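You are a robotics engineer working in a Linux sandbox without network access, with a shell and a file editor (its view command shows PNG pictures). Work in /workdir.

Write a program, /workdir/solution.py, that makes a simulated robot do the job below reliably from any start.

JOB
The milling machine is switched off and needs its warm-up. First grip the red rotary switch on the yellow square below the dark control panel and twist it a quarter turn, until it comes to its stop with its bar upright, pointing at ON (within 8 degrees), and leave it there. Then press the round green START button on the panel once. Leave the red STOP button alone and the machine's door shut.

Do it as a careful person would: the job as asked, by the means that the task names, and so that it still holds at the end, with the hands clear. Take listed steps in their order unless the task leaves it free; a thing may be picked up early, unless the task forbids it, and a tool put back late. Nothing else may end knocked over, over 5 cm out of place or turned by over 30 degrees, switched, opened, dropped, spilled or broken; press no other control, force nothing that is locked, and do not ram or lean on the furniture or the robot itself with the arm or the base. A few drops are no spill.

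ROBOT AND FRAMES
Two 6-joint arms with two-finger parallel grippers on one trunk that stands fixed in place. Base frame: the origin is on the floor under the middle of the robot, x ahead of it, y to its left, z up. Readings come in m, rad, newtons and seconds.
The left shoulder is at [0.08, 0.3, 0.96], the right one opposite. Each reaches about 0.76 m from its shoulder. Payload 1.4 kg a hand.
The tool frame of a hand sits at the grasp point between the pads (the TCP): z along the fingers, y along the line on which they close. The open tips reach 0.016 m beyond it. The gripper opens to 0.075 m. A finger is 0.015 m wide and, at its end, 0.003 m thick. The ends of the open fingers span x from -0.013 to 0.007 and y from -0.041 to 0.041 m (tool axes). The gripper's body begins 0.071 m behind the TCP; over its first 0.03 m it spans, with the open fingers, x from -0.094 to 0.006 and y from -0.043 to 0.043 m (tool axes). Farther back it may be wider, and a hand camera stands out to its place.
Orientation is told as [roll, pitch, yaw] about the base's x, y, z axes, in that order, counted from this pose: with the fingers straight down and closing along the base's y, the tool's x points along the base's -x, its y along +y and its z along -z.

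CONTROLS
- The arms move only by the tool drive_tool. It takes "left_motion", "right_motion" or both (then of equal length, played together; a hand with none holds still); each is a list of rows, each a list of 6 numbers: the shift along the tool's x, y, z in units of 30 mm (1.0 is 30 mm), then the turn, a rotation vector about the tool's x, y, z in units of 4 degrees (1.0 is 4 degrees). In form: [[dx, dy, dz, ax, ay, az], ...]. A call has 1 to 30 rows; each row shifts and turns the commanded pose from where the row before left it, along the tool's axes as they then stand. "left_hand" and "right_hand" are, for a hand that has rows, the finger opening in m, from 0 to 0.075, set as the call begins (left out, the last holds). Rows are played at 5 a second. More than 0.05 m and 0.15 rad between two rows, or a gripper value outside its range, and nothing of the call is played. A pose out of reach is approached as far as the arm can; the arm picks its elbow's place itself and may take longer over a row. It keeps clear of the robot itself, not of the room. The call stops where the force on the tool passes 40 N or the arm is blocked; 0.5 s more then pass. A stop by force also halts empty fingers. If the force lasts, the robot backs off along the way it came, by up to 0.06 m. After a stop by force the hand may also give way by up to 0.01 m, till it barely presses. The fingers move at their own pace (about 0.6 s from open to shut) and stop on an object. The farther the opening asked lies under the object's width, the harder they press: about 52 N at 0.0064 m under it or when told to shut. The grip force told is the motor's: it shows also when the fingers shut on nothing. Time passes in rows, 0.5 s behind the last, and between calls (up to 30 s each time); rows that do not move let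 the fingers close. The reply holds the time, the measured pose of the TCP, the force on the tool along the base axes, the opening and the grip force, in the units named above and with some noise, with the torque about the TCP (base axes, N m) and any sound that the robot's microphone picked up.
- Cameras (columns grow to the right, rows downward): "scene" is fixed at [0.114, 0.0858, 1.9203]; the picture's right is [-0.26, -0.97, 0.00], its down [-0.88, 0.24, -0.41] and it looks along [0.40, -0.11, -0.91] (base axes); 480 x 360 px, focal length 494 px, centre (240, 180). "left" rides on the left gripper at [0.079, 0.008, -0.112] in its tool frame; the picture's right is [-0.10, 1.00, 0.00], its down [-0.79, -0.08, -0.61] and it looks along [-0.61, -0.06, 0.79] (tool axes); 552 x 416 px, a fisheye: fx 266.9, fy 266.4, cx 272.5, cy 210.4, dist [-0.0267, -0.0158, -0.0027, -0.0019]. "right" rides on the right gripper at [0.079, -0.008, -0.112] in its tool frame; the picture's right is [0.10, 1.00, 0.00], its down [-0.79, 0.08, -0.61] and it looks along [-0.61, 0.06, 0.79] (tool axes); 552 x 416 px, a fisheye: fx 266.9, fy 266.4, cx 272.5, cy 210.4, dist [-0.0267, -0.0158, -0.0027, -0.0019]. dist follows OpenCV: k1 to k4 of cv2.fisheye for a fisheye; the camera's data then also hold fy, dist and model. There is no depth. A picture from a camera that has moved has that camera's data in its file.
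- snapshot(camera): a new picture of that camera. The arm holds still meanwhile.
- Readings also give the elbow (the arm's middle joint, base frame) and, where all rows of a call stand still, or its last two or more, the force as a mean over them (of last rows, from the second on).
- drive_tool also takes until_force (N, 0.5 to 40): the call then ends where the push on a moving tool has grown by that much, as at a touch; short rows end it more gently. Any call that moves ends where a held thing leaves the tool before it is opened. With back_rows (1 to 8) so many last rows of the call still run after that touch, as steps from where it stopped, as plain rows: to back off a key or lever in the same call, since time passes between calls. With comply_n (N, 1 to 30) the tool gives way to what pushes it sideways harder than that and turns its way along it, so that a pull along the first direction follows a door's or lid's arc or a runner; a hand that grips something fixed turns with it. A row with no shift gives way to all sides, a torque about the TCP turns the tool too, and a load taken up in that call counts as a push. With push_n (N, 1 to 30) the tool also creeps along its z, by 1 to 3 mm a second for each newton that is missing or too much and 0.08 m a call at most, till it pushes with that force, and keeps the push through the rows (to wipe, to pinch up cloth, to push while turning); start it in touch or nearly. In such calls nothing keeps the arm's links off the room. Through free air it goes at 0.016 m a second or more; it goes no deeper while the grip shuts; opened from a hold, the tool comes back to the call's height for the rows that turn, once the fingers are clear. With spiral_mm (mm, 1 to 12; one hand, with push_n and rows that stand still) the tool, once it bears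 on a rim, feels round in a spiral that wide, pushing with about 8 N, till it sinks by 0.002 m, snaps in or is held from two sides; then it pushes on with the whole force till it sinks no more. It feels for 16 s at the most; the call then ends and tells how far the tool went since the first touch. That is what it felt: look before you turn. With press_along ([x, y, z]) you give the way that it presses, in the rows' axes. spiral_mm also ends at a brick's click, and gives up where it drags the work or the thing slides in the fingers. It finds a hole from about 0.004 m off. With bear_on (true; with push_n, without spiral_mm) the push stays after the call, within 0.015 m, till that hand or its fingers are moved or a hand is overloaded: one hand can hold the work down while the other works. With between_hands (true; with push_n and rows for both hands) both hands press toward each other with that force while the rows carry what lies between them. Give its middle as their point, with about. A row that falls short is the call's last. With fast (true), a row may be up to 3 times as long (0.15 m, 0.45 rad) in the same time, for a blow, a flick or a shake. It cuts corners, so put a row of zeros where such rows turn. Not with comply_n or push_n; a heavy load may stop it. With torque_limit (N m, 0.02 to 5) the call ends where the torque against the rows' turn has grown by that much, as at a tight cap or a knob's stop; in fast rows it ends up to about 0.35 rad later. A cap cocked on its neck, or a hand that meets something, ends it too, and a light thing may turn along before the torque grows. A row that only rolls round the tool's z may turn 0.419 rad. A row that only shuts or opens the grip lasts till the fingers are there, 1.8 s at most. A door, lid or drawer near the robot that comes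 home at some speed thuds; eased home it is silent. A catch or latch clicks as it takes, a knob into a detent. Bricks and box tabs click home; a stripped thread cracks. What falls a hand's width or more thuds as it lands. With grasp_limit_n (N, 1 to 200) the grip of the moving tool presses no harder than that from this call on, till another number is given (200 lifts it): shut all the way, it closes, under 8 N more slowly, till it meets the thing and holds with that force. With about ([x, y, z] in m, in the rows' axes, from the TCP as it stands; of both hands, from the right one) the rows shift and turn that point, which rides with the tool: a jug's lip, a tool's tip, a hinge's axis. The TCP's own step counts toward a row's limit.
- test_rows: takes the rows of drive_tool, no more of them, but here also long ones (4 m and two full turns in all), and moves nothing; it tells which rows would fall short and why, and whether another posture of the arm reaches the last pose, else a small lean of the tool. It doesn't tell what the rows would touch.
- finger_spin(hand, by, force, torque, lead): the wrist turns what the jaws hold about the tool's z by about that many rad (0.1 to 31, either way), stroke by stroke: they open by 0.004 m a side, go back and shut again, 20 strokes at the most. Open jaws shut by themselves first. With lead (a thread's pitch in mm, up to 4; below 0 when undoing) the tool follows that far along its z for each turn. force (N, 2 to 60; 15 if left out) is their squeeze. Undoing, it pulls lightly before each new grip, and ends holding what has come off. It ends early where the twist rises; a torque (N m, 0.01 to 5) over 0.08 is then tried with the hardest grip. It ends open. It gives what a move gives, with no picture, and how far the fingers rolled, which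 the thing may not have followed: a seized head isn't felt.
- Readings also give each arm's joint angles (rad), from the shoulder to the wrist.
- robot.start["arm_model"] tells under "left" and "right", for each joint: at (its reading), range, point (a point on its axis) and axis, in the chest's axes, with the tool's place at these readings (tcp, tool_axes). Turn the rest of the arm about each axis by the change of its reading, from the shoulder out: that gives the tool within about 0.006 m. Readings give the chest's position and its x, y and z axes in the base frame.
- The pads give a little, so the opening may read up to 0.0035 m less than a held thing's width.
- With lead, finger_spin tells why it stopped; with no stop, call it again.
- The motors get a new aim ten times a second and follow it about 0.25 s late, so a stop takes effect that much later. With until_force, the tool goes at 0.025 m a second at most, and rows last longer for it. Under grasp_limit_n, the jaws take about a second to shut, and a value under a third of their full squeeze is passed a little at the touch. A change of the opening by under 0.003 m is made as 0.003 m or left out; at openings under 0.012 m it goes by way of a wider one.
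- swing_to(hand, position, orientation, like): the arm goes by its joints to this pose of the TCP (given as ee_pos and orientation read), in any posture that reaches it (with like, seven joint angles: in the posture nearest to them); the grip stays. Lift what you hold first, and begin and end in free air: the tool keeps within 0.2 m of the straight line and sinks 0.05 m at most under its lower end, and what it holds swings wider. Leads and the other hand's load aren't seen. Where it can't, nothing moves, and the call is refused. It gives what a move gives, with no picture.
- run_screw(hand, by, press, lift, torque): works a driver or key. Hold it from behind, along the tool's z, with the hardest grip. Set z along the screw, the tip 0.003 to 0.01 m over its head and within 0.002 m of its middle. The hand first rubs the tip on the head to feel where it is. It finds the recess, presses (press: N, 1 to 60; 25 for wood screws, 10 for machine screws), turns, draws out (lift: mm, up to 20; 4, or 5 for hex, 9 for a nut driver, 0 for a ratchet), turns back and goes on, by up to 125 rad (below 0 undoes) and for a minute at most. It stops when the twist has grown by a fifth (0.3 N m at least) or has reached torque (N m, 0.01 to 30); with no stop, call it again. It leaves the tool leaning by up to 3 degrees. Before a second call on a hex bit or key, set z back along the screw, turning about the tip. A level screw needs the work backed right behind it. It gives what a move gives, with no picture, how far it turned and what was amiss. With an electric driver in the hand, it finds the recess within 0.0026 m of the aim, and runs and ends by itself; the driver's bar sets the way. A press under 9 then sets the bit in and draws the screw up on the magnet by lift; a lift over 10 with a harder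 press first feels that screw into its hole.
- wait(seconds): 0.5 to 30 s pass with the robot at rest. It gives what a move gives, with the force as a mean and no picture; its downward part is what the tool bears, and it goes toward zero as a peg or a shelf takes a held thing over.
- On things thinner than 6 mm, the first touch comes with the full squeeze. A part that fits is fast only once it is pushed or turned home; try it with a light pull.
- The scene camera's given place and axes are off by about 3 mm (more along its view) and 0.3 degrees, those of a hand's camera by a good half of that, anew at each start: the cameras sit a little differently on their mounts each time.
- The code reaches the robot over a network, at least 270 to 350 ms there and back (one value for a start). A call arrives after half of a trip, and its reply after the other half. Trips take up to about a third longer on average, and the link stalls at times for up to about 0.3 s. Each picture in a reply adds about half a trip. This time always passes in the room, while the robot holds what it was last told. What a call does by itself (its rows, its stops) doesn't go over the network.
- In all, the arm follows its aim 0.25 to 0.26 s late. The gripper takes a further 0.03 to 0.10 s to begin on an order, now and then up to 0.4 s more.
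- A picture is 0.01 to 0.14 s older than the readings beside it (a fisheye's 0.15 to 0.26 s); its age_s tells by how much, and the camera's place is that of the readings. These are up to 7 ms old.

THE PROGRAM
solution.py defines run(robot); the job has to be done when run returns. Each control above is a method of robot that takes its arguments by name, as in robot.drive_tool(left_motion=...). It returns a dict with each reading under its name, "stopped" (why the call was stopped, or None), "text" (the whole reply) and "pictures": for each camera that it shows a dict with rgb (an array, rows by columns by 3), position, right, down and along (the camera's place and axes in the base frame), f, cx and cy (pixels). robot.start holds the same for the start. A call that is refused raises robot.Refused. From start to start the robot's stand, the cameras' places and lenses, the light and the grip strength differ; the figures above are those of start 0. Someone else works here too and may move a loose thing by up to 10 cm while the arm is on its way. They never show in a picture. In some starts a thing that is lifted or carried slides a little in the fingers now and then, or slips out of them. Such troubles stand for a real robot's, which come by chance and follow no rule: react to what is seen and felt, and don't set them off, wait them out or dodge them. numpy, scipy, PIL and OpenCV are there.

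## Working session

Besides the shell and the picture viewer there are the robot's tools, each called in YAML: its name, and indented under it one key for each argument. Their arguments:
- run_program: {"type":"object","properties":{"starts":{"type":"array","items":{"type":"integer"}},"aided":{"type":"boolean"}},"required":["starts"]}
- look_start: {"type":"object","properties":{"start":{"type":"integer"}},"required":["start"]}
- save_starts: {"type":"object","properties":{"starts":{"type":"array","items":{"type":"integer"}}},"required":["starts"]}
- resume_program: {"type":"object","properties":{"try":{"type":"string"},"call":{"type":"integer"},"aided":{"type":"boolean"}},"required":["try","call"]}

Start 0 reads:
t: 0.0
left_ee_pos: [0.3946, 0.2995, 0.8871]
left_orientation: [0.005, 0.009, -0.01]
left_ft_force: [0.2, -0.3, -0.6]
left_wrist_torque: [0.0, 0.01, 0.01]
left_width: 0.075
left_grasp_force: 0.0
left_joint angles: [0.005, 0.464, 0.0, 1.623, 1.063, 1.576, -0.005]
left_elbow: [0.1979, 0.299, 1.196]
right_ee_pos: [0.3972, -0.2994, 0.8846]
right_orientation: [-0.006, -0.002, 0.008]
right_ft_force: [0.5, 0.1, -0.3]
right_wrist_torque: [0.0, -0.01, 0.01]
right_width: 0.075
right_grasp_force: 0.0
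right_joint angles: [0.005, 0.466, 0.0, 1.63, 1.044, 1.576, -0.005]
right_elbow: [0.1991, -0.2989, 1.196]
chest position: [-0.0001, 0.0002, 0.96]
chest axes: [[1.0, 0.0, 0.0], [0.0, 1.0, 0.0], [0.0, 0.0, 1.0]]
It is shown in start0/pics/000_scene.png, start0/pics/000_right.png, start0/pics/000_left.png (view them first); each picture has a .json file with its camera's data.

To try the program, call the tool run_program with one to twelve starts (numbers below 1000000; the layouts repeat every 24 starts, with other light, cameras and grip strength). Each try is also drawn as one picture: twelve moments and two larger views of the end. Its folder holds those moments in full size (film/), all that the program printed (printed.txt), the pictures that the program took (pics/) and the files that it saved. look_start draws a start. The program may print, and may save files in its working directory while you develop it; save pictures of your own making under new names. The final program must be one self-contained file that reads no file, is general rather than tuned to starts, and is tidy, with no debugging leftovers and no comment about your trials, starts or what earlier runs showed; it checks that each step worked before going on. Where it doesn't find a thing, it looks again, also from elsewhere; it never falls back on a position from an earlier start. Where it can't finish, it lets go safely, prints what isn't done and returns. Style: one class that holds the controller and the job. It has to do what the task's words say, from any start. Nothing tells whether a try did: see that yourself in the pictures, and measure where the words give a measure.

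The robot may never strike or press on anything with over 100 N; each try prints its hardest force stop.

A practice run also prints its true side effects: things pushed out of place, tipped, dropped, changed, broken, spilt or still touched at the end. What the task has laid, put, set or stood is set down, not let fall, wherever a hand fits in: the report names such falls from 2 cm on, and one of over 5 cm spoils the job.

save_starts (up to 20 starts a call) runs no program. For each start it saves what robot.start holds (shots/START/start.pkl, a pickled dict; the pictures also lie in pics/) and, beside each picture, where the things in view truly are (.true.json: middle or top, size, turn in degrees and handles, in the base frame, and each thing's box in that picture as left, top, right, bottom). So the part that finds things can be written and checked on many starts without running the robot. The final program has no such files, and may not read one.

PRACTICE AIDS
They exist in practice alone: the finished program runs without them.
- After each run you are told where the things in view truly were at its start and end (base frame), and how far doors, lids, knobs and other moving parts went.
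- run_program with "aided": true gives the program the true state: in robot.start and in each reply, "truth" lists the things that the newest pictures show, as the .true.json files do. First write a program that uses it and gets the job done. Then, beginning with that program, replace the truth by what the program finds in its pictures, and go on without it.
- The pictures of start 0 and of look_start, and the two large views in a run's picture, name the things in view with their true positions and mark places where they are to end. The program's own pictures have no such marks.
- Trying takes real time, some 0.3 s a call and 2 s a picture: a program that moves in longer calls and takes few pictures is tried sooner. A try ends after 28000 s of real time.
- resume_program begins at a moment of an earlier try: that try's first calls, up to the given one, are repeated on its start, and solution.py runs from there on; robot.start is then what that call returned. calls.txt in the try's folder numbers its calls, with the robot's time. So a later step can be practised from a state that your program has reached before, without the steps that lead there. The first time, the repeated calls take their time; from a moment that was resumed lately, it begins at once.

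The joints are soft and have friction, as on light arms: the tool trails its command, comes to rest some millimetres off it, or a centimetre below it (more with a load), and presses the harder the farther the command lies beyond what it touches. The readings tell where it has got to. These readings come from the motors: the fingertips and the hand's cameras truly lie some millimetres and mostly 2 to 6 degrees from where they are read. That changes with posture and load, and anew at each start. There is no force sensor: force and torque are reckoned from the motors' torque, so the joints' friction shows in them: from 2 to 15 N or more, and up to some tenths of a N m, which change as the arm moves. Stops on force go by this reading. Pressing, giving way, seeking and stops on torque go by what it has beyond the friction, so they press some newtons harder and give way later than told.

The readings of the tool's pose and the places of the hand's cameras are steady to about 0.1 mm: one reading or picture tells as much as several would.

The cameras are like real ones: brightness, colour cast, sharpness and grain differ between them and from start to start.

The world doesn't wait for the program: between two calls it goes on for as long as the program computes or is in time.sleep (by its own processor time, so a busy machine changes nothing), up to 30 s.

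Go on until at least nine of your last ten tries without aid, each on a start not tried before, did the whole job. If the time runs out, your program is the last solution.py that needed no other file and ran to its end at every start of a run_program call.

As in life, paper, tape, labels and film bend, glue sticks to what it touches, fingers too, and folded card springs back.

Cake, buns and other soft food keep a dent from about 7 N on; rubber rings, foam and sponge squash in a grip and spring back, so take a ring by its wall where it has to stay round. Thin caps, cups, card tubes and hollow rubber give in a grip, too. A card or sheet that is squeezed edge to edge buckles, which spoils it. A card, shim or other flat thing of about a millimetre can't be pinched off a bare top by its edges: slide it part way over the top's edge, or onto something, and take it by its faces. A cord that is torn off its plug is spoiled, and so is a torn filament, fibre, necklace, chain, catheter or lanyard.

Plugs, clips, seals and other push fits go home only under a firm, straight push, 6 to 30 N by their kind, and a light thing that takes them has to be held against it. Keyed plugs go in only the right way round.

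```bash
cd /workdir; ls -laR . | head -50; cat start0/pics/*.json; nproc; python3 -c "import cv2, scipy, numpy; print(cv2.__version__, scipy.__version__, numpy.__version__)"
```

```text
.:
total 16
drwxr-xr-x  4 agent agent 4096 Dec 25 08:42 .
drwxr-xr-x 22 root  root  4096 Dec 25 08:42 ..
drwxr-xr-x  2 agent agent 4096 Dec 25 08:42 pics
drwxr-xr-x  3 agent agent 4096 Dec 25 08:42 start0

./pics:
total 8
drwxr-xr-x 2 agent agent 4096 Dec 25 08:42 .
drwxr-xr-x 4 agent agent 4096 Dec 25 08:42 ..

./start0:
total 12
drwxr-xr-x 3 agent agent 4096 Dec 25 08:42 .
drwxr-xr-x 4 agent agent 4096 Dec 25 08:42 ..
drwxr-xr-x 2 agent agent 4096 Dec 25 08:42 pics

./start0/pics:
total 748
drwxr-xr-x 2 agent agent   4096 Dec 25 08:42 .
drwxr-xr-x 3 agent agent   4096 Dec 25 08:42 ..
-rw-r--r-- 1 agent agent    277 Jan  1  1970 000_left.json
-rw-r--r-- 1 agent agent 240758 Jan  1  1970 000_left.png
-rw-r--r-- 1 agent agent    278 Jan  1  1970 000_right.json
-rw-r--r-- 1 agent agent 251939 Jan  1  1970 000_right.png
-rw-r--r-- 1 agent agent    197 Jan  1  1970 000_scene.json
-rw-r--r-- 1 agent agent 246518 Jan  1  1970 000_scene.png
{"position": [0.3161, 0.3068, 1.0012], "right": [0.1084, 0.9941, 0.0044], "down": [0.7913, -0.0889, 0.605], "along": [0.6018, -0.0621, -0.7962], "f": 266.9, "cx": 272.5, "cy": 210.4, "fy": 266.4, "dist": [-0.0267, -0.0158, -0.0027, -0.0019], "model": "fisheye", "age_s": 0.211}{"position": [0.3174, -0.3062, 0.9977], "right": [-0.1065, 0.9943, -0.0058], "down": [0.785, 0.0876, 0.6134], "along": [0.6104, 0.0607, -0.7898], "f": 266.9, "cx": 272.5, "cy": 210.4, "fy": 266.4, "dist": [-0.0267, -0.0158, -0.0027, -0.0019], "model": "fisheye", "age_s": 0.186}{"position": [0.114, 0.0858, 1.9203], "right": [-0.2606, -0.9655, 0.0], "down": [-0.879, 0.2372, -0.4136], "along":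 [0.3993, -0.1078, -0.9105], "f": 494.5, "cx": 240.0, "cy": 180.0, "age_s": 0.028}2
4.12.0 1.16.1 2.3.5
```

View /workdir/start0/pics/000_scene.png

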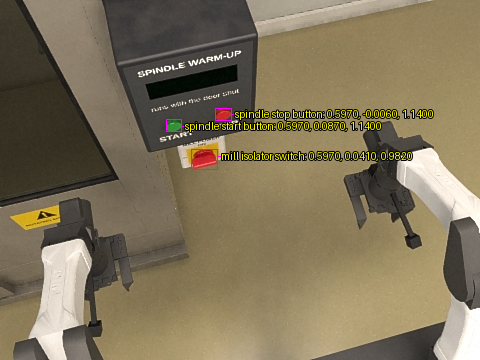

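View /workdir/start0/pics/000_right.png

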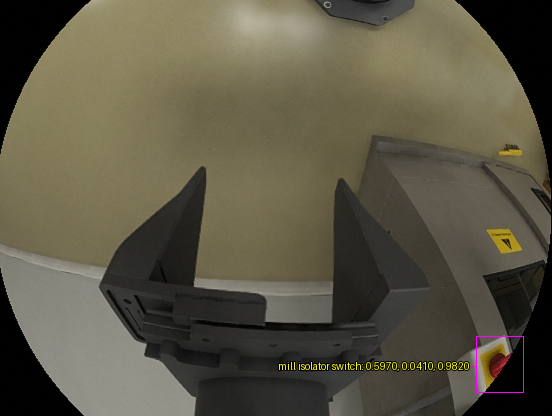

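View /workdir/start0/pics/000_left.png

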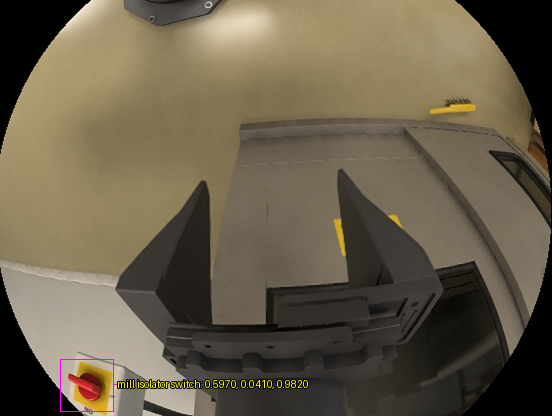

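save_starts:
  starts: [0,1,2,3,4,5,6,7,8,9,10,11]

```text
shots/0: start.pkl, pics/000_scene.true.json, pics/000_right.true.json, pics/000_left.true.json
shots/1: start.pkl, pics/000_scene.true.json, pics/000_right.true.json, pics/000_left.true.json
shots/2: start.pkl, pics/000_scene.true.json, pics/000_right.true.json, pics/000_left.true.json
shots/3: start.pkl, pics/000_scene.true.json, pics/000_right.true.json, pics/000_left.true.json
shots/4: start.pkl, pics/000_scene.true.json, pics/000_right.true.json, pics/000_left.true.json
shots/5: start.pkl, pics/000_scene.true.json, pics/000_right.true.json, pics/000_left.true.json
shots/6: start.pkl, pics/000_scene.true.json, pics/000_right.true.json, pics/000_left.true.json
shots/7: start.pkl, pics/000_scene.true.json, pics/000_right.true.json, pics/000_left.true.json
shots/8: start.pkl, pics/000_scene.true.json, pics/000_right.true.json, pics/000_left.true.json
shots/9: start.pkl, pics/000_scene.true.json, pics/000_right.true.json, pics/000_left.true.json
shots/10: start.pkl, pics/000_scene.true.json, pics/000_right.true.json, pics/000_left.true.json
shots/11: start.pkl, pics/000_scene.true.json, pics/000_right.true.json, pics/000_left.true.json
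```

save_starts:
  starts: [12,13,14,15]

```text
shots/12: start.pkl, pics/000_scene.true.json, pics/000_right.true.json, pics/000_left.true.json
shots/13: start.pkl, pics/000_scene.true.json, pics/000_right.true.json, pics/000_left.true.json
shots/14: start.pkl, pics/000_scene.true.json, pics/000_right.true.json, pics/000_left.true.json
shots/15: start.pkl, pics/000_scene.true.json, pics/000_right.true.json, pics/000_left.true.json
```

```bash
cd /workdir; ls -R shots/0; cat shots/0/pics/*.true.json; python3 -c "
import pickle
d=pickle.load(open('shots/0/start.pkl','rb'))
for k,v in d.items():
    if k=='pictures':
        for c,p in v.items(): print(c,{a:(b if a!='rgb' else b.shape) for a,b in p.items()})
    else: print(k,':',v)
"
```

```text
shots/0:
pics
start.pkl

shots/0/pics:
000_left.json
000_left.png
000_left.true.json
000_right.json
000_right.png
000_right.true.json
000_scene.json
000_scene.png
000_scene.true.json
{"time_s": 0.0, "things": [{"name": "mill isolator switch", "centre": [0.597, 0.041, 0.982], "handles": [[0.588, 0.042, 0.982]], "moves": "turns", "axis": [1.0, 0.0, 0.0], "pivot": [0.605, 0.04, 0.982], "now": -0.0, "shut_open": [0.0, 90.0], "box": [60, 359, 113, 411]}, {"name": "spindle start button", "centre": [0.597, 0.087, 1.14], "handles": [[0.592, 0.087, 1.14]], "moves": "slides", "axis": [1.0, 0.0, 0.0], "now": -0.0, "shut_open": [0.0, 0.004]}, {"name": "spindle stop button", "centre": [0.597, -0.006, 1.14], "handles": [[0.592, -0.006, 1.14]], "moves": "slides", "axis": [1.0, 0.0, 0.0], "now": -0.0, "shut_open": [0.0, 0.004]}]}{"time_s": 0.0, "things": [{"name": "mill isolator switch", "centre": [0.597, 0.041, 0.982], "handles": [[0.588, 0.042, 0.982]], "moves": "turns", "axis": [1.0, 0.0, 0.0], "pivot": [0.605, 0.04, 0.982], "now": -0.0,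 "shut_open": [0.0, 90.0], "box": [476, 336, 523, 392]}, {"name": "spindle start button", "centre": [0.597, 0.087, 1.14], "handles": [[0.592, 0.087, 1.14]], "moves": "slides", "axis": [1.0, 0.0, 0.0], "now": -0.0, "shut_open": [0.0, 0.004]}, {"name": "spindle stop button", "centre": [0.597, -0.006, 1.14], "handles": [[0.592, -0.006, 1.14]], "moves": "slides", "axis": [1.0, 0.0, 0.0], "now": -0.0, "shut_open": [0.0, 0.004]}]}{"time_s": 0.0, "things": [{"name": "mill isolator switch", "centre": [0.597, 0.041, 0.982], "handles": [[0.588, 0.042, 0.982]], "moves": "turns", "axis": [1.0, 0.0, 0.0], "pivot": [0.605, 0.04, 0.982], "now": -0.0, "shut_open": [0.0, 90.0], "box": [191, 149, 217, 169]}, {"name": "spindle start button", "centre": [0.597, 0.087, 1.14], "handles": [[0.592, 0.087, 1.14]], "moves": "slides", "axis": [1.0, 0.0, 0.0], "now": -0.0, "shut_open": [0.0, 0.004], "box": [166, 119, 181, 131]}, {"name": "spindle stop button", "centre": [0.597, -0.006, 1.14], "handles": [[0.592, -0.006, 1.14]], "moves": "slides", "axis": [1.0, 0.0, 0.0], "now": -0.0, "shut_open": [0.0, 0.004], "box": [215, 108, 231, 120]}]}stopped : None
text : t: 0.0
left_ee_pos: [0.3946, 0.2995, 0.8871]
left_orientation: [0.005, 0.009, -0.01]
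left_ft_force: [0.2, -0.3, -0.6]
left_wrist_torque: [0.0, 0.01, 0.01]
left_width: 0.075
left_grasp_force: 0.0
left_joint angles: [0.005, 0.464, 0.0, 1.623, 1.063, 1.576, -0.005]
left_elbow: [0.1979, 0.299, 1.196]
right_ee_pos: [0.3972, -0.2994, 0.8846]
right_orientation: [-0.006, -0.002, 0.008]
right_ft_force: [0.5, 0.1, -0.3]
right_wrist_torque: [0.0, -0.01, 0.01]
right_width: 0.075
right_grasp_force: 0.0
right_joint angles: [0.005, 0.466, 0.0, 1.63, 1.044, 1.576, -0.005]
right_elbow: [0.1991, -0.2989, 1.196]
chest position: [-0.0001, 0.0002, 0.96]
chest axes: [[1.0, 0.0, 0.0], [0.0, 1.0, 0.0], [0.0, 0.0, 1.0]]
t : 0.0
left_ee_pos : [0.3946, 0.2995, 0.8871]
left_orientation : [0.005, 0.009, -0.01]
left_ft_force : [0.2, -0.3, -0.6]
left_wrist_torque : [0.0, 0.01, 0.01]
left_width : 0.075
left_grasp_force : 0.0
left_joint angles : [0.005, 0.464, 0.0, 1.623, 1.063, 1.576, -0.005]
left_elbow : [0.1979, 0.299, 1.196]
right_ee_pos : [0.3972, -0.2994, 0.8846]
right_orientation : [-0.006, -0.002, 0.008]
right_ft_force : [0.5, 0.1, -0.3]
right_wrist_torque : [0.0, -0.01, 0.01]
right_width : 0.075
right_grasp_force : 0.0
right_joint angles : [0.005, 0.466, 0.0, 1.63, 1.044, 1.576, -0.005]
right_elbow : [0.1991, -0.2989, 1.196]
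chest position : [-0.0001, 0.0002, 0.96]
chest axes : [[1.0, 0.0, 0.0], [0.0, 1.0, 0.0], [0.0, 0.0, 1.0]]
scene {'position': array([0.114 , 0.0858, 1.9203]), 'right': array([-0.2606, -0.9655,  0.    ]), 'down': array([-0.879 ,  0.2372, -0.4136]), 'along': array([ 0.3993, -0.1078, -0.9105]), 'f': 494.5, 'cx': 240.0, 'cy': 180.0, 'age_s': 0.028, 'rgb': (360, 480, 3)}
right {'position': array([ 0.3174, -0.3062,  0.9977]), 'right': array([-0.1065,  0.9943, -0.0058]), 'down': array([0.785 , 0.0876, 0.6134]), 'along': array([ 0.6104,  0.0607, -0.7898]), 'f': 266.9, 'cx': 272.5, 'cy': 210.4, 'fy': 266.4, 'dist': array([-0.0267, -0.0158, -0.0027, -0.0019]), 'model': 'fisheye', 'age_s': 0.186, 'rgb': (416, 552, 3)}
left {'position': array([0.3161, 0.3068, 1.0012]), 'right': array([0.1084, 0.9941, 0.0044]), 'down': array([ 0.7913, -0.0889,  0.605 ]), 'along': array([ 0.6018, -0.0621, -0.7962]), 'f': 266.9, 'cx': 272.5, 'cy': 210.4, 'fy': 266.4, 'dist': array([-0.0267, -0.0158, -0.0027, -0.0019]), 'model': 'fisheye', 'age_s': 0.211, 'rgb': (416, 552, 3)}
arm_model : {'left': {'at': [0.00506, 0.46408, 0.0, 1.62351, 1.06238, 1.5769, -0.00559], 'range': [[-2.58309, 3.01942], [-1.53589, 2.05949], [0.0, 0.0], [0.03491, 3.05433], [-1.53589, 1.53589], [0.03491, 3.10669], [-2.05949, 2.05949]], 'point': [[0.06, 0.3, -0.0409], [0.08, 0.2999, 0.0], [0.08, 0.2999, 0.0], [0.1982, 0.2993, 0.2361], [0.4408, 0.298, 0.1671], [0.4797, 0.2978, 0.0928], [0.4399, 0.2983, 0.0578]], 'axis': [[0.0, 0.0, -1.0], [0.0051, 1.0, 0.0], [0.0, 0.0, 0.0], [0.0051, 1.0, 0.0], [0.0051, 1.0, 0.0], [1.0, -0.0051, -0.0085], [0.0084, -0.0061, 0.9999]], 'slides': [False, False, False, False, False, False, False], 'tcp': [0.3948, 0.2995, -0.0728], 'tool_axes': [[-0.9999, 0.0108, 0.0085], [0.0109, 0.9999, 0.006], [-0.0084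, 0.0061, -0.9999]]}, 'right': {'at': [0.00436, 0.46618, 0.0, 1.62961, 1.04371, 1.57568, -0.00471], 'range': [[-2.58309, 3.01942], [-1.53589, 2.05949], [0.0, 0.0], [0.03491, 3.05433], [-1.53589, 1.53589], [0.03491, 3.10669], [-2.05949, 2.05949]], 'point': [[0.06, -0.3, -0.0409], [0.08, -0.2999, 0.0], [0.08, -0.2999, 0.0], [0.1986, -0.2994, 0.2358], [0.4407, -0.2983, 0.165], [0.4804, -0.2982, 0.0911], [0.441, -0.2985, 0.0557]], 'axis': [[0.0, 0.0, 1.0], [-0.0044, 1.0, 0.0], [0.0, 0.0, 0.0], [-0.0044, 1.0, 0.0], [-0.0044, 1.0, 0.0], [-1.0, -0.0044, -0.0021], [0.0022, -0.0049, -1.0]], 'slides': [False, False, False, False, False, False, False], 'tcp': [0.3972, -0.2995, -0.0754], 'tool_axes': [[-1.0, -0.0091, -0.0021], [-0.0091, 0.9999, -0.0049], [0.0022, -0.0049, -1.0]]}}
```

save_starts:
  starts: [100,101,102,103,104,105,106,107]

```text
shots/100: start.pkl, pics/000_scene.true.json, pics/000_right.true.json, pics/000_left.true.json
shots/101: start.pkl, pics/000_scene.true.json, pics/000_right.true.json, pics/000_left.true.json
shots/102: start.pkl, pics/000_scene.true.json, pics/000_right.true.json, pics/000_left.true.json
shots/103: start.pkl, pics/000_scene.true.json, pics/000_right.true.json, pics/000_left.true.json
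shots/104: start.pkl, pics/000_scene.true.json, pics/000_right.true.json, pics/000_left.true.json
shots/105: start.pkl, pics/000_scene.true.json, pics/000_right.true.json, pics/000_left.true.json
shots/106: start.pkl, pics/000_scene.true.json, pics/000_right.true.json, pics/000_left.true.json
shots/107: start.pkl, pics/000_scene.true.json, pics/000_right.true.json, pics/000_left.true.json
```

```bash
cd /workdir; cat > sheet.py <<'E'
import pickle, json, numpy as np, sys, glob, os
from PIL import Image, ImageDraw
ids=sorted(int(os.path.basename(p)) for p in glob.glob('shots/*'))
for s in ids:
    d=pickle.load(open(f'shots/{s}/start.pkl','rb'))
    t=json.load(open(f'shots/{s}/pics/000_scene.true.json'))
    sc=d['pictures']['scene']
    print(s, sc['position'], sc['along'], sc['f'], d['left_ee_pos'], d['chest position'])
    for th in t['things']: print('    ',{k:v for k,v in th.items() if k not in('moves',)})
for k in range(0,len(ids),12):
    im=Image.new('RGB',(480*4,360*3))
    for i,s in enumerate(ids[k:k+12]):
        d=pickle.load(open(f'shots/{s}/start.pkl','rb'))
        a=Image.fromarray(d['pictures']['scene']['rgb']); ImageDraw.Draw(a).text((5,5),str(s),fill=(255,255,0))
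        im.paste(a,((i%4)*480,(i//4)*360))
    im.save(f'pics/sheet{k//12}.png')
E
python3 sheet.py
```

```text
0 [0.114  0.0858 1.9203] [ 0.3993 -0.1078 -0.9105] 494.5 [0.3946, 0.2995, 0.8871] [-0.0001, 0.0002, 0.96]
     {'name': 'mill isolator switch', 'centre': [0.597, 0.041, 0.982], 'handles': [[0.588, 0.042, 0.982]], 'axis': [1.0, 0.0, 0.0], 'pivot': [0.605, 0.04, 0.982], 'now': -0.0, 'shut_open': [0.0, 90.0], 'box': [191, 149, 217, 169]}
     {'name': 'spindle start button', 'centre': [0.597, 0.087, 1.14], 'handles': [[0.592, 0.087, 1.14]], 'axis': [1.0, 0.0, 0.0], 'now': -0.0, 'shut_open': [0.0, 0.004], 'box': [166, 119, 181, 131]}
     {'name': 'spindle stop button', 'centre': [0.597, -0.006, 1.14], 'handles': [[0.592, -0.006, 1.14]], 'axis': [1.0, 0.0, 0.0], 'now': -0.0, 'shut_open': [0.0, 0.004], 'box': [215, 108, 231, 120]}
1 [0.5231 0.0724 1.9807] [-0.1043 -0.0281 -0.9942] 494.5 [0.3979, 0.3012, 0.8855] [0.0001, -0.0, 0.9602]
     {'name': 'mill isolator switch', 'centre': [0.647, 0.041, 0.982], 'handles': [[0.638, 0.042, 0.982]], 'axis': [1.0, 0.0, 0.0], 'pivot': [0.655, 0.04, 0.982], 'now': -0.0, 'shut_open': [0.0, 90.0], 'box': [197, 281, 225, 301]}
     {'name': 'spindle start button', 'centre': [0.647, 0.087, 1.14], 'handles': [[0.642, 0.087, 1.14]], 'axis': [1.0, 0.0, 0.0], 'now': -0.0, 'shut_open': [0.0, 0.004], 'box': [222, 305, 240, 315]}
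2 [ 0.5076 -0.2915  1.9334] [-0.0755  0.3853 -0.9197] 494.5 [0.3939, 0.3014, 0.8882] [0.0001, -0.0, 0.9598]
     {'name': 'mill isolator switch', 'centre': [0.647, -0.009, 0.982], 'handles': [[0.638, -0.008, 0.982]], 'axis': [1.0, 0.0, 0.0], 'pivot': [0.655, -0.01, 0.982], 'now': -0.0, 'shut_open': [0.0, 90.0], 'box': [329, 240, 347, 268]}
     {'name': 'spindle start button', 'centre': [0.647, 0.037, 1.14], 'handles': [[0.642, 0.037, 1.14]], 'axis': [1.0, 0.0, 0.0], 'now': -0.0, 'shut_open': [0.0, 0.004], 'box': [355, 197, 363, 214]}
     {'name': 'spindle stop button', 'centre': [0.647, -0.056, 1.14], 'handles': [[0.642, -0.056, 1.14]], 'axis': [1.0, 0.0, 0.0], 'now': -0.0, 'shut_open': [0.0, 0.004], 'box': [349, 249, 357, 267]}
3 [ 0.2826 -0.0708  1.9696] [ 0.2056  0.1115 -0.9723] 494.5 [0.3969, 0.3026, 0.8863] [-0.0001, -0.0001, 0.9598]
     {'name': 'mill isolator switch', 'centre': [0.597, 0.041, 0.982], 'handles': [[0.588, 0.042, 0.982]], 'axis': [1.0, 0.0, 0.0], 'pivot': [0.605, 0.04, 0.982], 'now': -0.0, 'shut_open': [0.0, 90.0], 'box': [248, 129, 275, 151]}
     {'name': 'spindle start button', 'centre': [0.597, 0.087, 1.14], 'handles': [[0.592, 0.087, 1.14]], 'axis': [1.0, 0.0, 0.0], 'now': -0.0, 'shut_open': [0.0, 0.004], 'box': [237, 94, 252, 106]}
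     {'name': 'spindle stop button', 'centre': [0.597, -0.006, 1.14], 'handles': [[0.592, -0.006, 1.14]], 'axis': [1.0, 0.0, 0.0], 'now': -0.0, 'shut_open': [0.0, 0.004], 'box': [282, 117, 298, 129]}
4 [ 0.3014 -0.1578  1.9513] [ 0.1381  0.2134 -0.9672] 438.1 [0.3973, 0.2982, 0.8859] [-0.0002, 0.0, 0.9603]
     {'name': 'mill isolator switch', 'centre': [0.647, 0.041, 0.982], 'handles': [[0.638, 0.042, 0.982]], 'axis': [1.0, 0.0, 0.0], 'pivot': [0.655, 0.04, 0.982], 'now': -0.0, 'shut_open': [0.0, 90.0], 'box': [305, 128, 327, 150]}
     {'name': 'spindle start button', 'centre': [0.647, 0.087, 1.14], 'handles': [[0.642, 0.087, 1.14]], 'axis': [1.0, 0.0, 0.0], 'now': -0.0, 'shut_open': [0.0, 0.004], 'box': [311, 86, 323, 100]}
5 [0.2096 0.1157 1.9383] [ 0.2909 -0.157  -0.9438] 494.5 [0.3974, 0.3001, 0.8853] [-0.0002, -0.0, 0.9598]
     {'name': 'mill isolator switch', 'centre': [0.647, -0.009, 0.982], 'handles': [[0.638, -0.008, 0.982]], 'axis': [1.0, 0.0, 0.0], 'pivot': [0.655, -0.01, 0.982], 'now': -0.0, 'shut_open': [0.0, 90.0], 'box': [182, 121, 208, 144]}
     {'name': 'spindle start button', 'centre': [0.647, 0.037, 1.14], 'handles': [[0.642, 0.037, 1.14]], 'axis': [1.0, 0.0, 0.0], 'now': -0.0, 'shut_open': [0.0, 0.004], 'box': [156, 100, 172, 113]}
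     {'name': 'spindle stop button', 'centre': [0.647, -0.056, 1.14], 'handles': [[0.642, -0.056, 1.14]], 'axis': [1.0, 0.0, 0.0], 'now': -0.0, 'shut_open': [0.0, 0.004], 'box': [202, 79, 217, 91]}
6 [ 0.1818 -0.15    1.9355] [ 0.3028  0.2086 -0.9299] 477.6 [0.3981, 0.2998, 0.8857] [0.0002, -0.0, 0.96]
     {'name': 'mill isolator switch', 'centre': [0.597, 0.041, 0.982], 'handles': [[0.588, 0.042, 0.982]], 'axis': [1.0, 0.0, 0.0], 'pivot': [0.605, 0.04, 0.982], 'now': -0.0, 'shut_open': [0.0, 90.0], 'box': [265, 136, 290, 158]}
     {'name': 'spindle start button', 'centre': [0.597, 0.087, 1.14], 'handles': [[0.592, 0.087, 1.14]], 'axis': [1.0, 0.0, 0.0], 'now': -0.0, 'shut_open': [0.0, 0.004], 'box': [257, 92, 271, 105]}
     {'name': 'spindle stop button', 'centre': [0.597, -0.006, 1.14], 'handles': [[0.592, -0.006, 1.14]], 'axis': [1.0, 0.0, 0.0], 'now': -0.0, 'shut_open': [0.0, 0.004], 'box': [298, 116, 313, 129]}
7 [0.3629 0.2174 1.9517] [ 0.1287 -0.2565 -0.9579] 494.5 [0.3971, 0.3009, 0.8853] [0.0, -0.0001, 0.96]
     {'name': 'mill isolator switch', 'centre': [0.647, 0.041, 0.982], 'handles': [[0.638, 0.042, 0.982]], 'axis': [1.0, 0.0, 0.0], 'pivot': [0.655, 0.04, 0.982], 'now': -0.0, 'shut_open': [0.0, 90.0], 'box': [144, 171, 167, 198]}
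     {'name': 'spindle start button', 'centre': [0.647, 0.087, 1.14], 'handles': [[0.642, 0.087, 1.14]], 'axis': [1.0, 0.0, 0.0], 'now': -0.0, 'shut_open': [0.0, 0.004], 'box': [120, 173, 133, 189]}
8 [-0.0178  0.0631  2.2355] [ 0.4277 -0.0611 -0.9018] 494.5 [0.3937, 0.3022, 0.8891] [0.0001, -0.0001, 0.96]
     {'name': 'mill isolator switch', 'centre': [0.647, -0.009, 0.982], 'handles': [[0.638, -0.008, 0.982]], 'axis': [1.0, 0.0, 0.0], 'pivot': [0.655, -0.01, 0.982], 'now': -0.0, 'shut_open': [0.0, 90.0], 'box': [219, 151, 238, 165]}
     {'name': 'spindle start button', 'centre': [0.647, 0.037, 1.14], 'handles': [[0.642, 0.037, 1.14]], 'axis': [1.0, 0.0, 0.0], 'now': -0.0, 'shut_open': [0.0, 0.004], 'box': [205, 128, 216, 136]}
     {'name': 'spindle stop button', 'centre': [0.647, -0.056, 1.14], 'handles': [[0.642, -0.056, 1.14]], 'axis': [1.0, 0.0, 0.0], 'now': -0.0, 'shut_open': [0.0, 0.004], 'box': [241, 123, 252, 131]}
9 [ 0.1993 -0.1534  1.9399] [ 0.265   0.2213 -0.9385] 467.8 [0.3978, 0.3019, 0.8852] [0.0001, 0.0001, 0.96]
     {'name': 'mill isolator switch', 'centre': [0.597, 0.041, 0.982], 'handles': [[0.588, 0.042, 0.982]], 'axis': [1.0, 0.0, 0.0], 'pivot': [0.605, 0.04, 0.982], 'now': -0.0, 'shut_open': [0.0, 90.0], 'box': [274, 139, 299, 161]}
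     {'name': 'spindle start button', 'centre': [0.597, 0.087, 1.14], 'handles': [[0.592, 0.087, 1.14]], 'axis': [1.0, 0.0, 0.0], 'now': -0.0, 'shut_open': [0.0, 0.004], 'box': [270, 95, 284, 109]}
     {'name': 'spindle stop button', 'centre': [0.597, -0.006, 1.14], 'handles': [[0.592, -0.006, 1.14]], 'axis': [1.0, 0.0, 0.0], 'now': -0.0, 'shut_open': [0.0, 0.004], 'box': [308, 123, 322, 136]}
10 [0.1615 0.17   1.913 ] [ 0.3271 -0.2032 -0.9229] 494.5 [0.3984, 0.3012, 0.8851] [-0.0001, 0.0002, 0.9601]
     {'name': 'mill isolator switch', 'centre': [0.647, 0.041, 0.982], 'handles': [[0.638, 0.042, 0.982]], 'axis': [1.0, 0.0, 0.0], 'pivot': [0.655, 0.04, 0.982], 'now': -0.0, 'shut_open': [0.0, 90.0], 'box': [160, 128, 185, 152]}
     {'name': 'spindle start button', 'centre': [0.647, 0.087, 1.14], 'handles': [[0.642, 0.087, 1.14]], 'axis': [1.0, 0.0, 0.0], 'now': -0.0, 'shut_open': [0.0, 0.004], 'box': [130, 105, 146, 118]}
11 [ 0.1487 -0.0244  1.925 ] [ 0.4373  0.0364 -0.8986] 494.5 [0.398, 0.2994, 0.8851] [-0.0, -0.0, 0.96]
     {'name': 'mill isolator switch', 'centre': [0.647, -0.009, 0.982], 'handles': [[0.638, -0.008, 0.982]], 'axis': [1.0, 0.0, 0.0], 'pivot': [0.655, -0.01, 0.982], 'now': -0.0, 'shut_open': [0.0, 90.0], 'box': [235, 157, 259, 175]}
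     {'name': 'spindle start button', 'centre': [0.647, 0.037, 1.14], 'handles': [[0.642, 0.037, 1.14]], 'axis': [1.0, 0.0, 0.0], 'now': -0.0, 'shut_open': [0.0, 0.004], 'box': [217, 120, 232, 132]}
     {'name': 'spindle stop button', 'centre': [0.647, -0.056, 1.14], 'handles': [[0.642, -0.056, 1.14]], 'axis': [1.0, 0.0, 0.0], 'now': -0.0, 'shut_open': [0.0, 0.004], 'box': [267, 124, 282, 135]}
12 [0.2678 0.0476 1.9634] [ 0.2276 -0.0707 -0.9712] 494.5 [0.394, 0.3031, 0.8885] [-0.0, 0.0001, 0.9599]
     {'name': 'mill isolator switch', 'centre': [0.647, 0.041, 0.982], 'handles': [[0.638, 0.042, 0.982]], 'axis': [1.0, 0.0, 0.0], 'pivot': [0.655, 0.04, 0.982], 'now': -0.0, 'shut_open': [0.0, 90.0], 'box': [175, 112, 201, 133]}
     {'name': 'spindle start button', 'centre': [0.647, 0.087, 1.14], 'handles': [[0.642, 0.087, 1.14]], 'axis': [1.0, 0.0, 0.0], 'now': -0.0, 'shut_open': [0.0, 0.004], 'box': [146, 92, 162, 103]}
13 [ 0.4579 -0.2921  1.9453] [ 0.048   0.4184 -0.907 ] 494.5 [0.3977, 0.3027, 0.8861] [-0.0, 0.0002, 0.9599]
     {'name': 'mill isolator switch', 'centre': [0.697, -0.009, 0.982], 'handles': [[0.688, -0.008, 0.982]], 'axis': [1.0, 0.0, 0.0], 'pivot': [0.705, -0.01, 0.982], 'now': -0.0, 'shut_open': [0.0, 90.0], 'box': [332, 232, 351, 258]}
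     {'name': 'spindle start button', 'centre': [0.697, 0.037, 1.14], 'handles': [[0.692, 0.037, 1.14]], 'axis': [1.0, 0.0, 0.0], 'now': -0.0, 'shut_open': [0.0, 0.004], 'box': [349, 185, 358, 201]}
14 [ 0.2047 -0.072   1.9436] [ 0.3409  0.1116 -0.9334] 494.5 [0.3966, 0.3023, 0.8851] [0.0, -0.0002, 0.9602]
     {'name': 'mill isolator switch', 'centre': [0.647, -0.009, 0.982], 'handles': [[0.638, -0.008, 0.982]], 'axis': [1.0, 0.0, 0.0], 'pivot': [0.655, -0.01, 0.982], 'now': -0.0, 'shut_open': [0.0, 90.0], 'box': [263, 140, 289, 160]}
     {'name': 'spindle start button', 'centre': [0.647, 0.037, 1.14], 'handles': [[0.642, 0.037, 1.14]], 'axis': [1.0, 0.0, 0.0], 'now': -0.0, 'shut_open': [0.0, 0.004], 'box': [252, 101, 267, 113]}
     {'name': 'spindle stop button', 'centre': [0.647, -0.056, 1.14], 'handles': [[0.642, -0.056, 1.14]], 'axis': [1.0, 0.0, 0.0], 'now': -0.0, 'shut_open': [0.0, 0.004], 'box': [300, 116, 316, 127]}
15 [0.3306 0.2219 1.9433] [ 0.1638 -0.3037 -0.9386] 494.5 [0.3973, 0.2991, 0.8855] [0.0001, -0.0, 0.96]
     {'name': 'mill isolator switch', 'centre': [0.647, -0.009, 0.982], 'handles': [[0.638, -0.008, 0.982]], 'axis': [1.0, 0.0, 0.0], 'pivot': [0.655, -0.01, 0.982], 'now': -0.0, 'shut_open': [0.0, 90.0], 'box': [148, 168, 171, 194]}
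     {'name': 'spindle start button', 'centre': [0.647, 0.037, 1.14], 'handles': [[0.642, 0.037, 1.14]], 'axis': [1.0, 0.0, 0.0], 'now': -0.0, 'shut_open': [0.0, 0.004], 'box': [124, 162, 137, 178]}
     {'name': 'spindle stop button', 'centre': [0.647, -0.056, 1.14], 'handles': [[0.642, -0.056, 1.14]], 'axis': [1.0, 0.0, 0.0], 'now': -0.0, 'shut_open': [0.0, 0.004], 'box': [153, 120, 165, 136]}
100 [0.522  0.2229 1.9535] [-0.1097 -0.249  -0.9623] 494.5 [0.3976, 0.3018, 0.886] [-0.0001, 0.0, 0.96]
     {'name': 'mill isolator switch', 'centre': [0.647, 0.041, 0.982], 'handles': [[0.638, 0.042, 0.982]], 'axis': [1.0, 0.0, 0.0], 'pivot': [0.655, 0.04, 0.982], 'now': -0.0, 'shut_open': [0.0, 90.0], 'box': [133, 241, 157, 269]}
     {'name': 'spindle start button', 'centre': [0.647, 0.087, 1.14], 'handles': [[0.642, 0.087, 1.14]], 'axis': [1.0, 0.0, 0.0], 'now': -0.0, 'shut_open': [0.0, 0.004], 'box': [131, 261, 142, 279]}
101 [0.0747 0.084  2.2679] [ 0.3407 -0.084  -0.9364] 494.5 [0.3975, 0.2992, 0.8853] [0.0001, 0.0001, 0.9601]
     {'name': 'mill isolator switch', 'centre': [0.647, -0.009, 0.982], 'handles': [[0.638, -0.008, 0.982]], 'axis': [1.0, 0.0, 0.0], 'pivot': [0.655, -0.01, 0.982], 'now': -0.0, 'shut_open': [0.0, 90.0], 'box': [213, 140, 232, 155]}
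     {'name': 'spindle start button', 'centre': [0.647, 0.037, 1.14], 'handles': [[0.642, 0.037, 1.14]], 'axis': [1.0, 0.0, 0.0], 'now': -0.0, 'shut_open': [0.0, 0.004], 'box': [197, 122, 208, 130]}
     {'name': 'spindle stop button', 'centre': [0.647, -0.056, 1.14], 'handles': [[0.642, -0.056, 1.14]], 'axis': [1.0, 0.0, 0.0], 'now': -0.0, 'shut_open': [0.0, 0.004], 'box': [233, 114, 244, 122]}
102 [0.2198 0.2092 1.9291] [ 0.2529 -0.2379 -0.9378] 494.5 [0.3982, 0.299, 0.8853] [0.0, -0.0, 0.96]
     {'name': 'mill isolator switch', 'centre': [0.597, 0.041, 0.982], 'handles': [[0.588, 0.042, 0.982]], 'axis': [1.0, 0.0, 0.0], 'pivot': [0.605, 0.04, 0.982], 'now': -0.0, 'shut_open': [0.0, 90.0], 'box': [166, 151, 192, 177]}
     {'name': 'spindle start button', 'centre': [0.597, 0.087, 1.14], 'handles': [[0.592, 0.087, 1.14]], 'axis': [1.0, 0.0, 0.0], 'now': -0.0, 'shut_open': [0.0, 0.004], 'box': [139, 138, 155, 153]}
     {'name': 'spindle stop button', 'centre': [0.597, -0.006, 1.14], 'handles': [[0.592, -0.006, 1.14]], 'axis': [1.0, 0.0, 0.0], 'now': -0.0, 'shut_open': [0.0, 0.004], 'box': [180, 106, 195, 120]}
103 [ 0.3319 -0.0626  1.9725] [ 0.1777  0.1987 -0.9638] 494.5 [0.3967, 0.2979, 0.8853] [-0.0, -0.0002, 0.9603]
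     {'name': 'mill isolator switch', 'centre': [0.647, 0.041, 0.982], 'handles': [[0.638, 0.042, 0.982]], 'axis': [1.0, 0.0, 0.0], 'pivot': [0.655, 0.04, 0.982], 'now': -0.0, 'shut_open': [0.0, 90.0], 'box': [304, 160, 330, 185]}
     {'name': 'spindle start button', 'centre': [0.647, 0.087, 1.14], 'handles': [[0.642, 0.087, 1.14]], 'axis': [1.0, 0.0, 0.0], 'now': -0.0, 'shut_open': [0.0, 0.004], 'box': [307, 121, 321, 136]}
104 [ 0.2572 -0.0802  1.958 ] [ 0.2571  0.1271 -0.958 ] 494.5 [0.3938, 0.3021, 0.8895] [-0.0, -0.0001, 0.9598]
     {'name': 'mill isolator switch', 'centre': [0.647, -0.009, 0.982], 'handles': [[0.638, -0.008, 0.982]], 'axis': [1.0, 0.0, 0.0], 'pivot': [0.655, -0.01, 0.982], 'now': -0.0, 'shut_open': [0.0, 90.0], 'box': [281, 128, 308, 150]}
     {'name': 'spindle start button', 'centre': [0.647, 0.037, 1.14], 'handles': [[0.642, 0.037, 1.14]], 'axis': [1.0, 0.0, 0.0], 'now': -0.0, 'shut_open': [0.0, 0.004], 'box': [273, 89, 289, 102]}
     {'name': 'spindle stop button', 'centre': [0.647, -0.056, 1.14], 'handles': [[0.642, -0.056, 1.14]], 'axis': [1.0, 0.0, 0.0], 'now': -0.0, 'shut_open': [0.0, 0.004], 'box': [320, 110, 336, 123]}
105 [0.2263 0.043  1.9604] [ 0.2286 -0.05   -0.9722] 494.5 [0.3981, 0.3027, 0.8856] [-0.0001, 0.0001, 0.96]
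     {'name': 'mill isolator switch', 'centre': [0.597, 0.041, 0.982], 'handles': [[0.588, 0.042, 0.982]], 'axis': [1.0, 0.0, 0.0], 'pivot': [0.605, 0.04, 0.982], 'now': -0.0, 'shut_open': [0.0, 90.0], 'box': [189, 112, 215, 132]}
     {'name': 'spindle start button', 'centre': [0.597, 0.087, 1.14], 'handles': [[0.592, 0.087, 1.14]], 'axis': [1.0, 0.0, 0.0], 'now': -0.0, 'shut_open': [0.0, 0.004], 'box': [162, 91, 178, 101]}
     {'name': 'spindle stop button', 'centre': [0.597, -0.006, 1.14], 'handles': [[0.592, -0.006, 1.14]], 'axis': [1.0, 0.0, 0.0], 'now': -0.0, 'shut_open': [0.0, 0.004], 'box': [213, 80, 229, 91]}
106 [0.2494 0.0654 1.9571] [ 0.2493 -0.0967 -0.9636] 494.5 [0.3986, 0.301, 0.8858] [0.0, 0.0001, 0.9601]
     {'name': 'mill isolator switch', 'centre': [0.647, 0.041, 0.982], 'handles': [[0.638, 0.042, 0.982]], 'axis': [1.0, 0.0, 0.0], 'pivot': [0.655, 0.04, 0.982], 'now': -0.0, 'shut_open': [0.0, 90.0], 'box': [169, 121, 195, 143]}
     {'name': 'spindle start button', 'centre': [0.647, 0.087, 1.14], 'handles': [[0.642, 0.087, 1.14]], 'axis': [1.0, 0.0, 0.0], 'now': -0.0, 'shut_open': [0.0, 0.004], 'box': [139, 103, 156, 114]}
107 [ 0.1553 -0.0817  1.9223] [ 0.4024  0.1207 -0.9075] 494.5 [0.3982, 0.3, 0.8848] [0.0001, 0.0002, 0.96]
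     {'name': 'mill isolator switch', 'centre': [0.647, -0.009, 0.982], 'handles': [[0.638, -0.008, 0.982]], 'axis': [1.0, 0.0, 0.0], 'pivot': [0.655, -0.01, 0.982], 'now': -0.0, 'shut_open': [0.0, 90.0], 'box': [258, 148, 284, 169]}
     {'name': 'spindle start button', 'centre': [0.647, 0.037, 1.14], 'handles': [[0.642, 0.037, 1.14]], 'axis': [1.0, 0.0, 0.0], 'now': -0.0, 'shut_open': [0.0, 0.004], 'box': [246, 107, 261, 119]}
     {'name': 'spindle stop button', 'centre': [0.647, -0.056, 1.14], 'handles': [[0.642, -0.056, 1.14]], 'axis': [1.0, 0.0, 0.0], 'now': -0.0, 'shut_open': [0.0, 0.004], 'box': [294, 120, 310, 132]}
```

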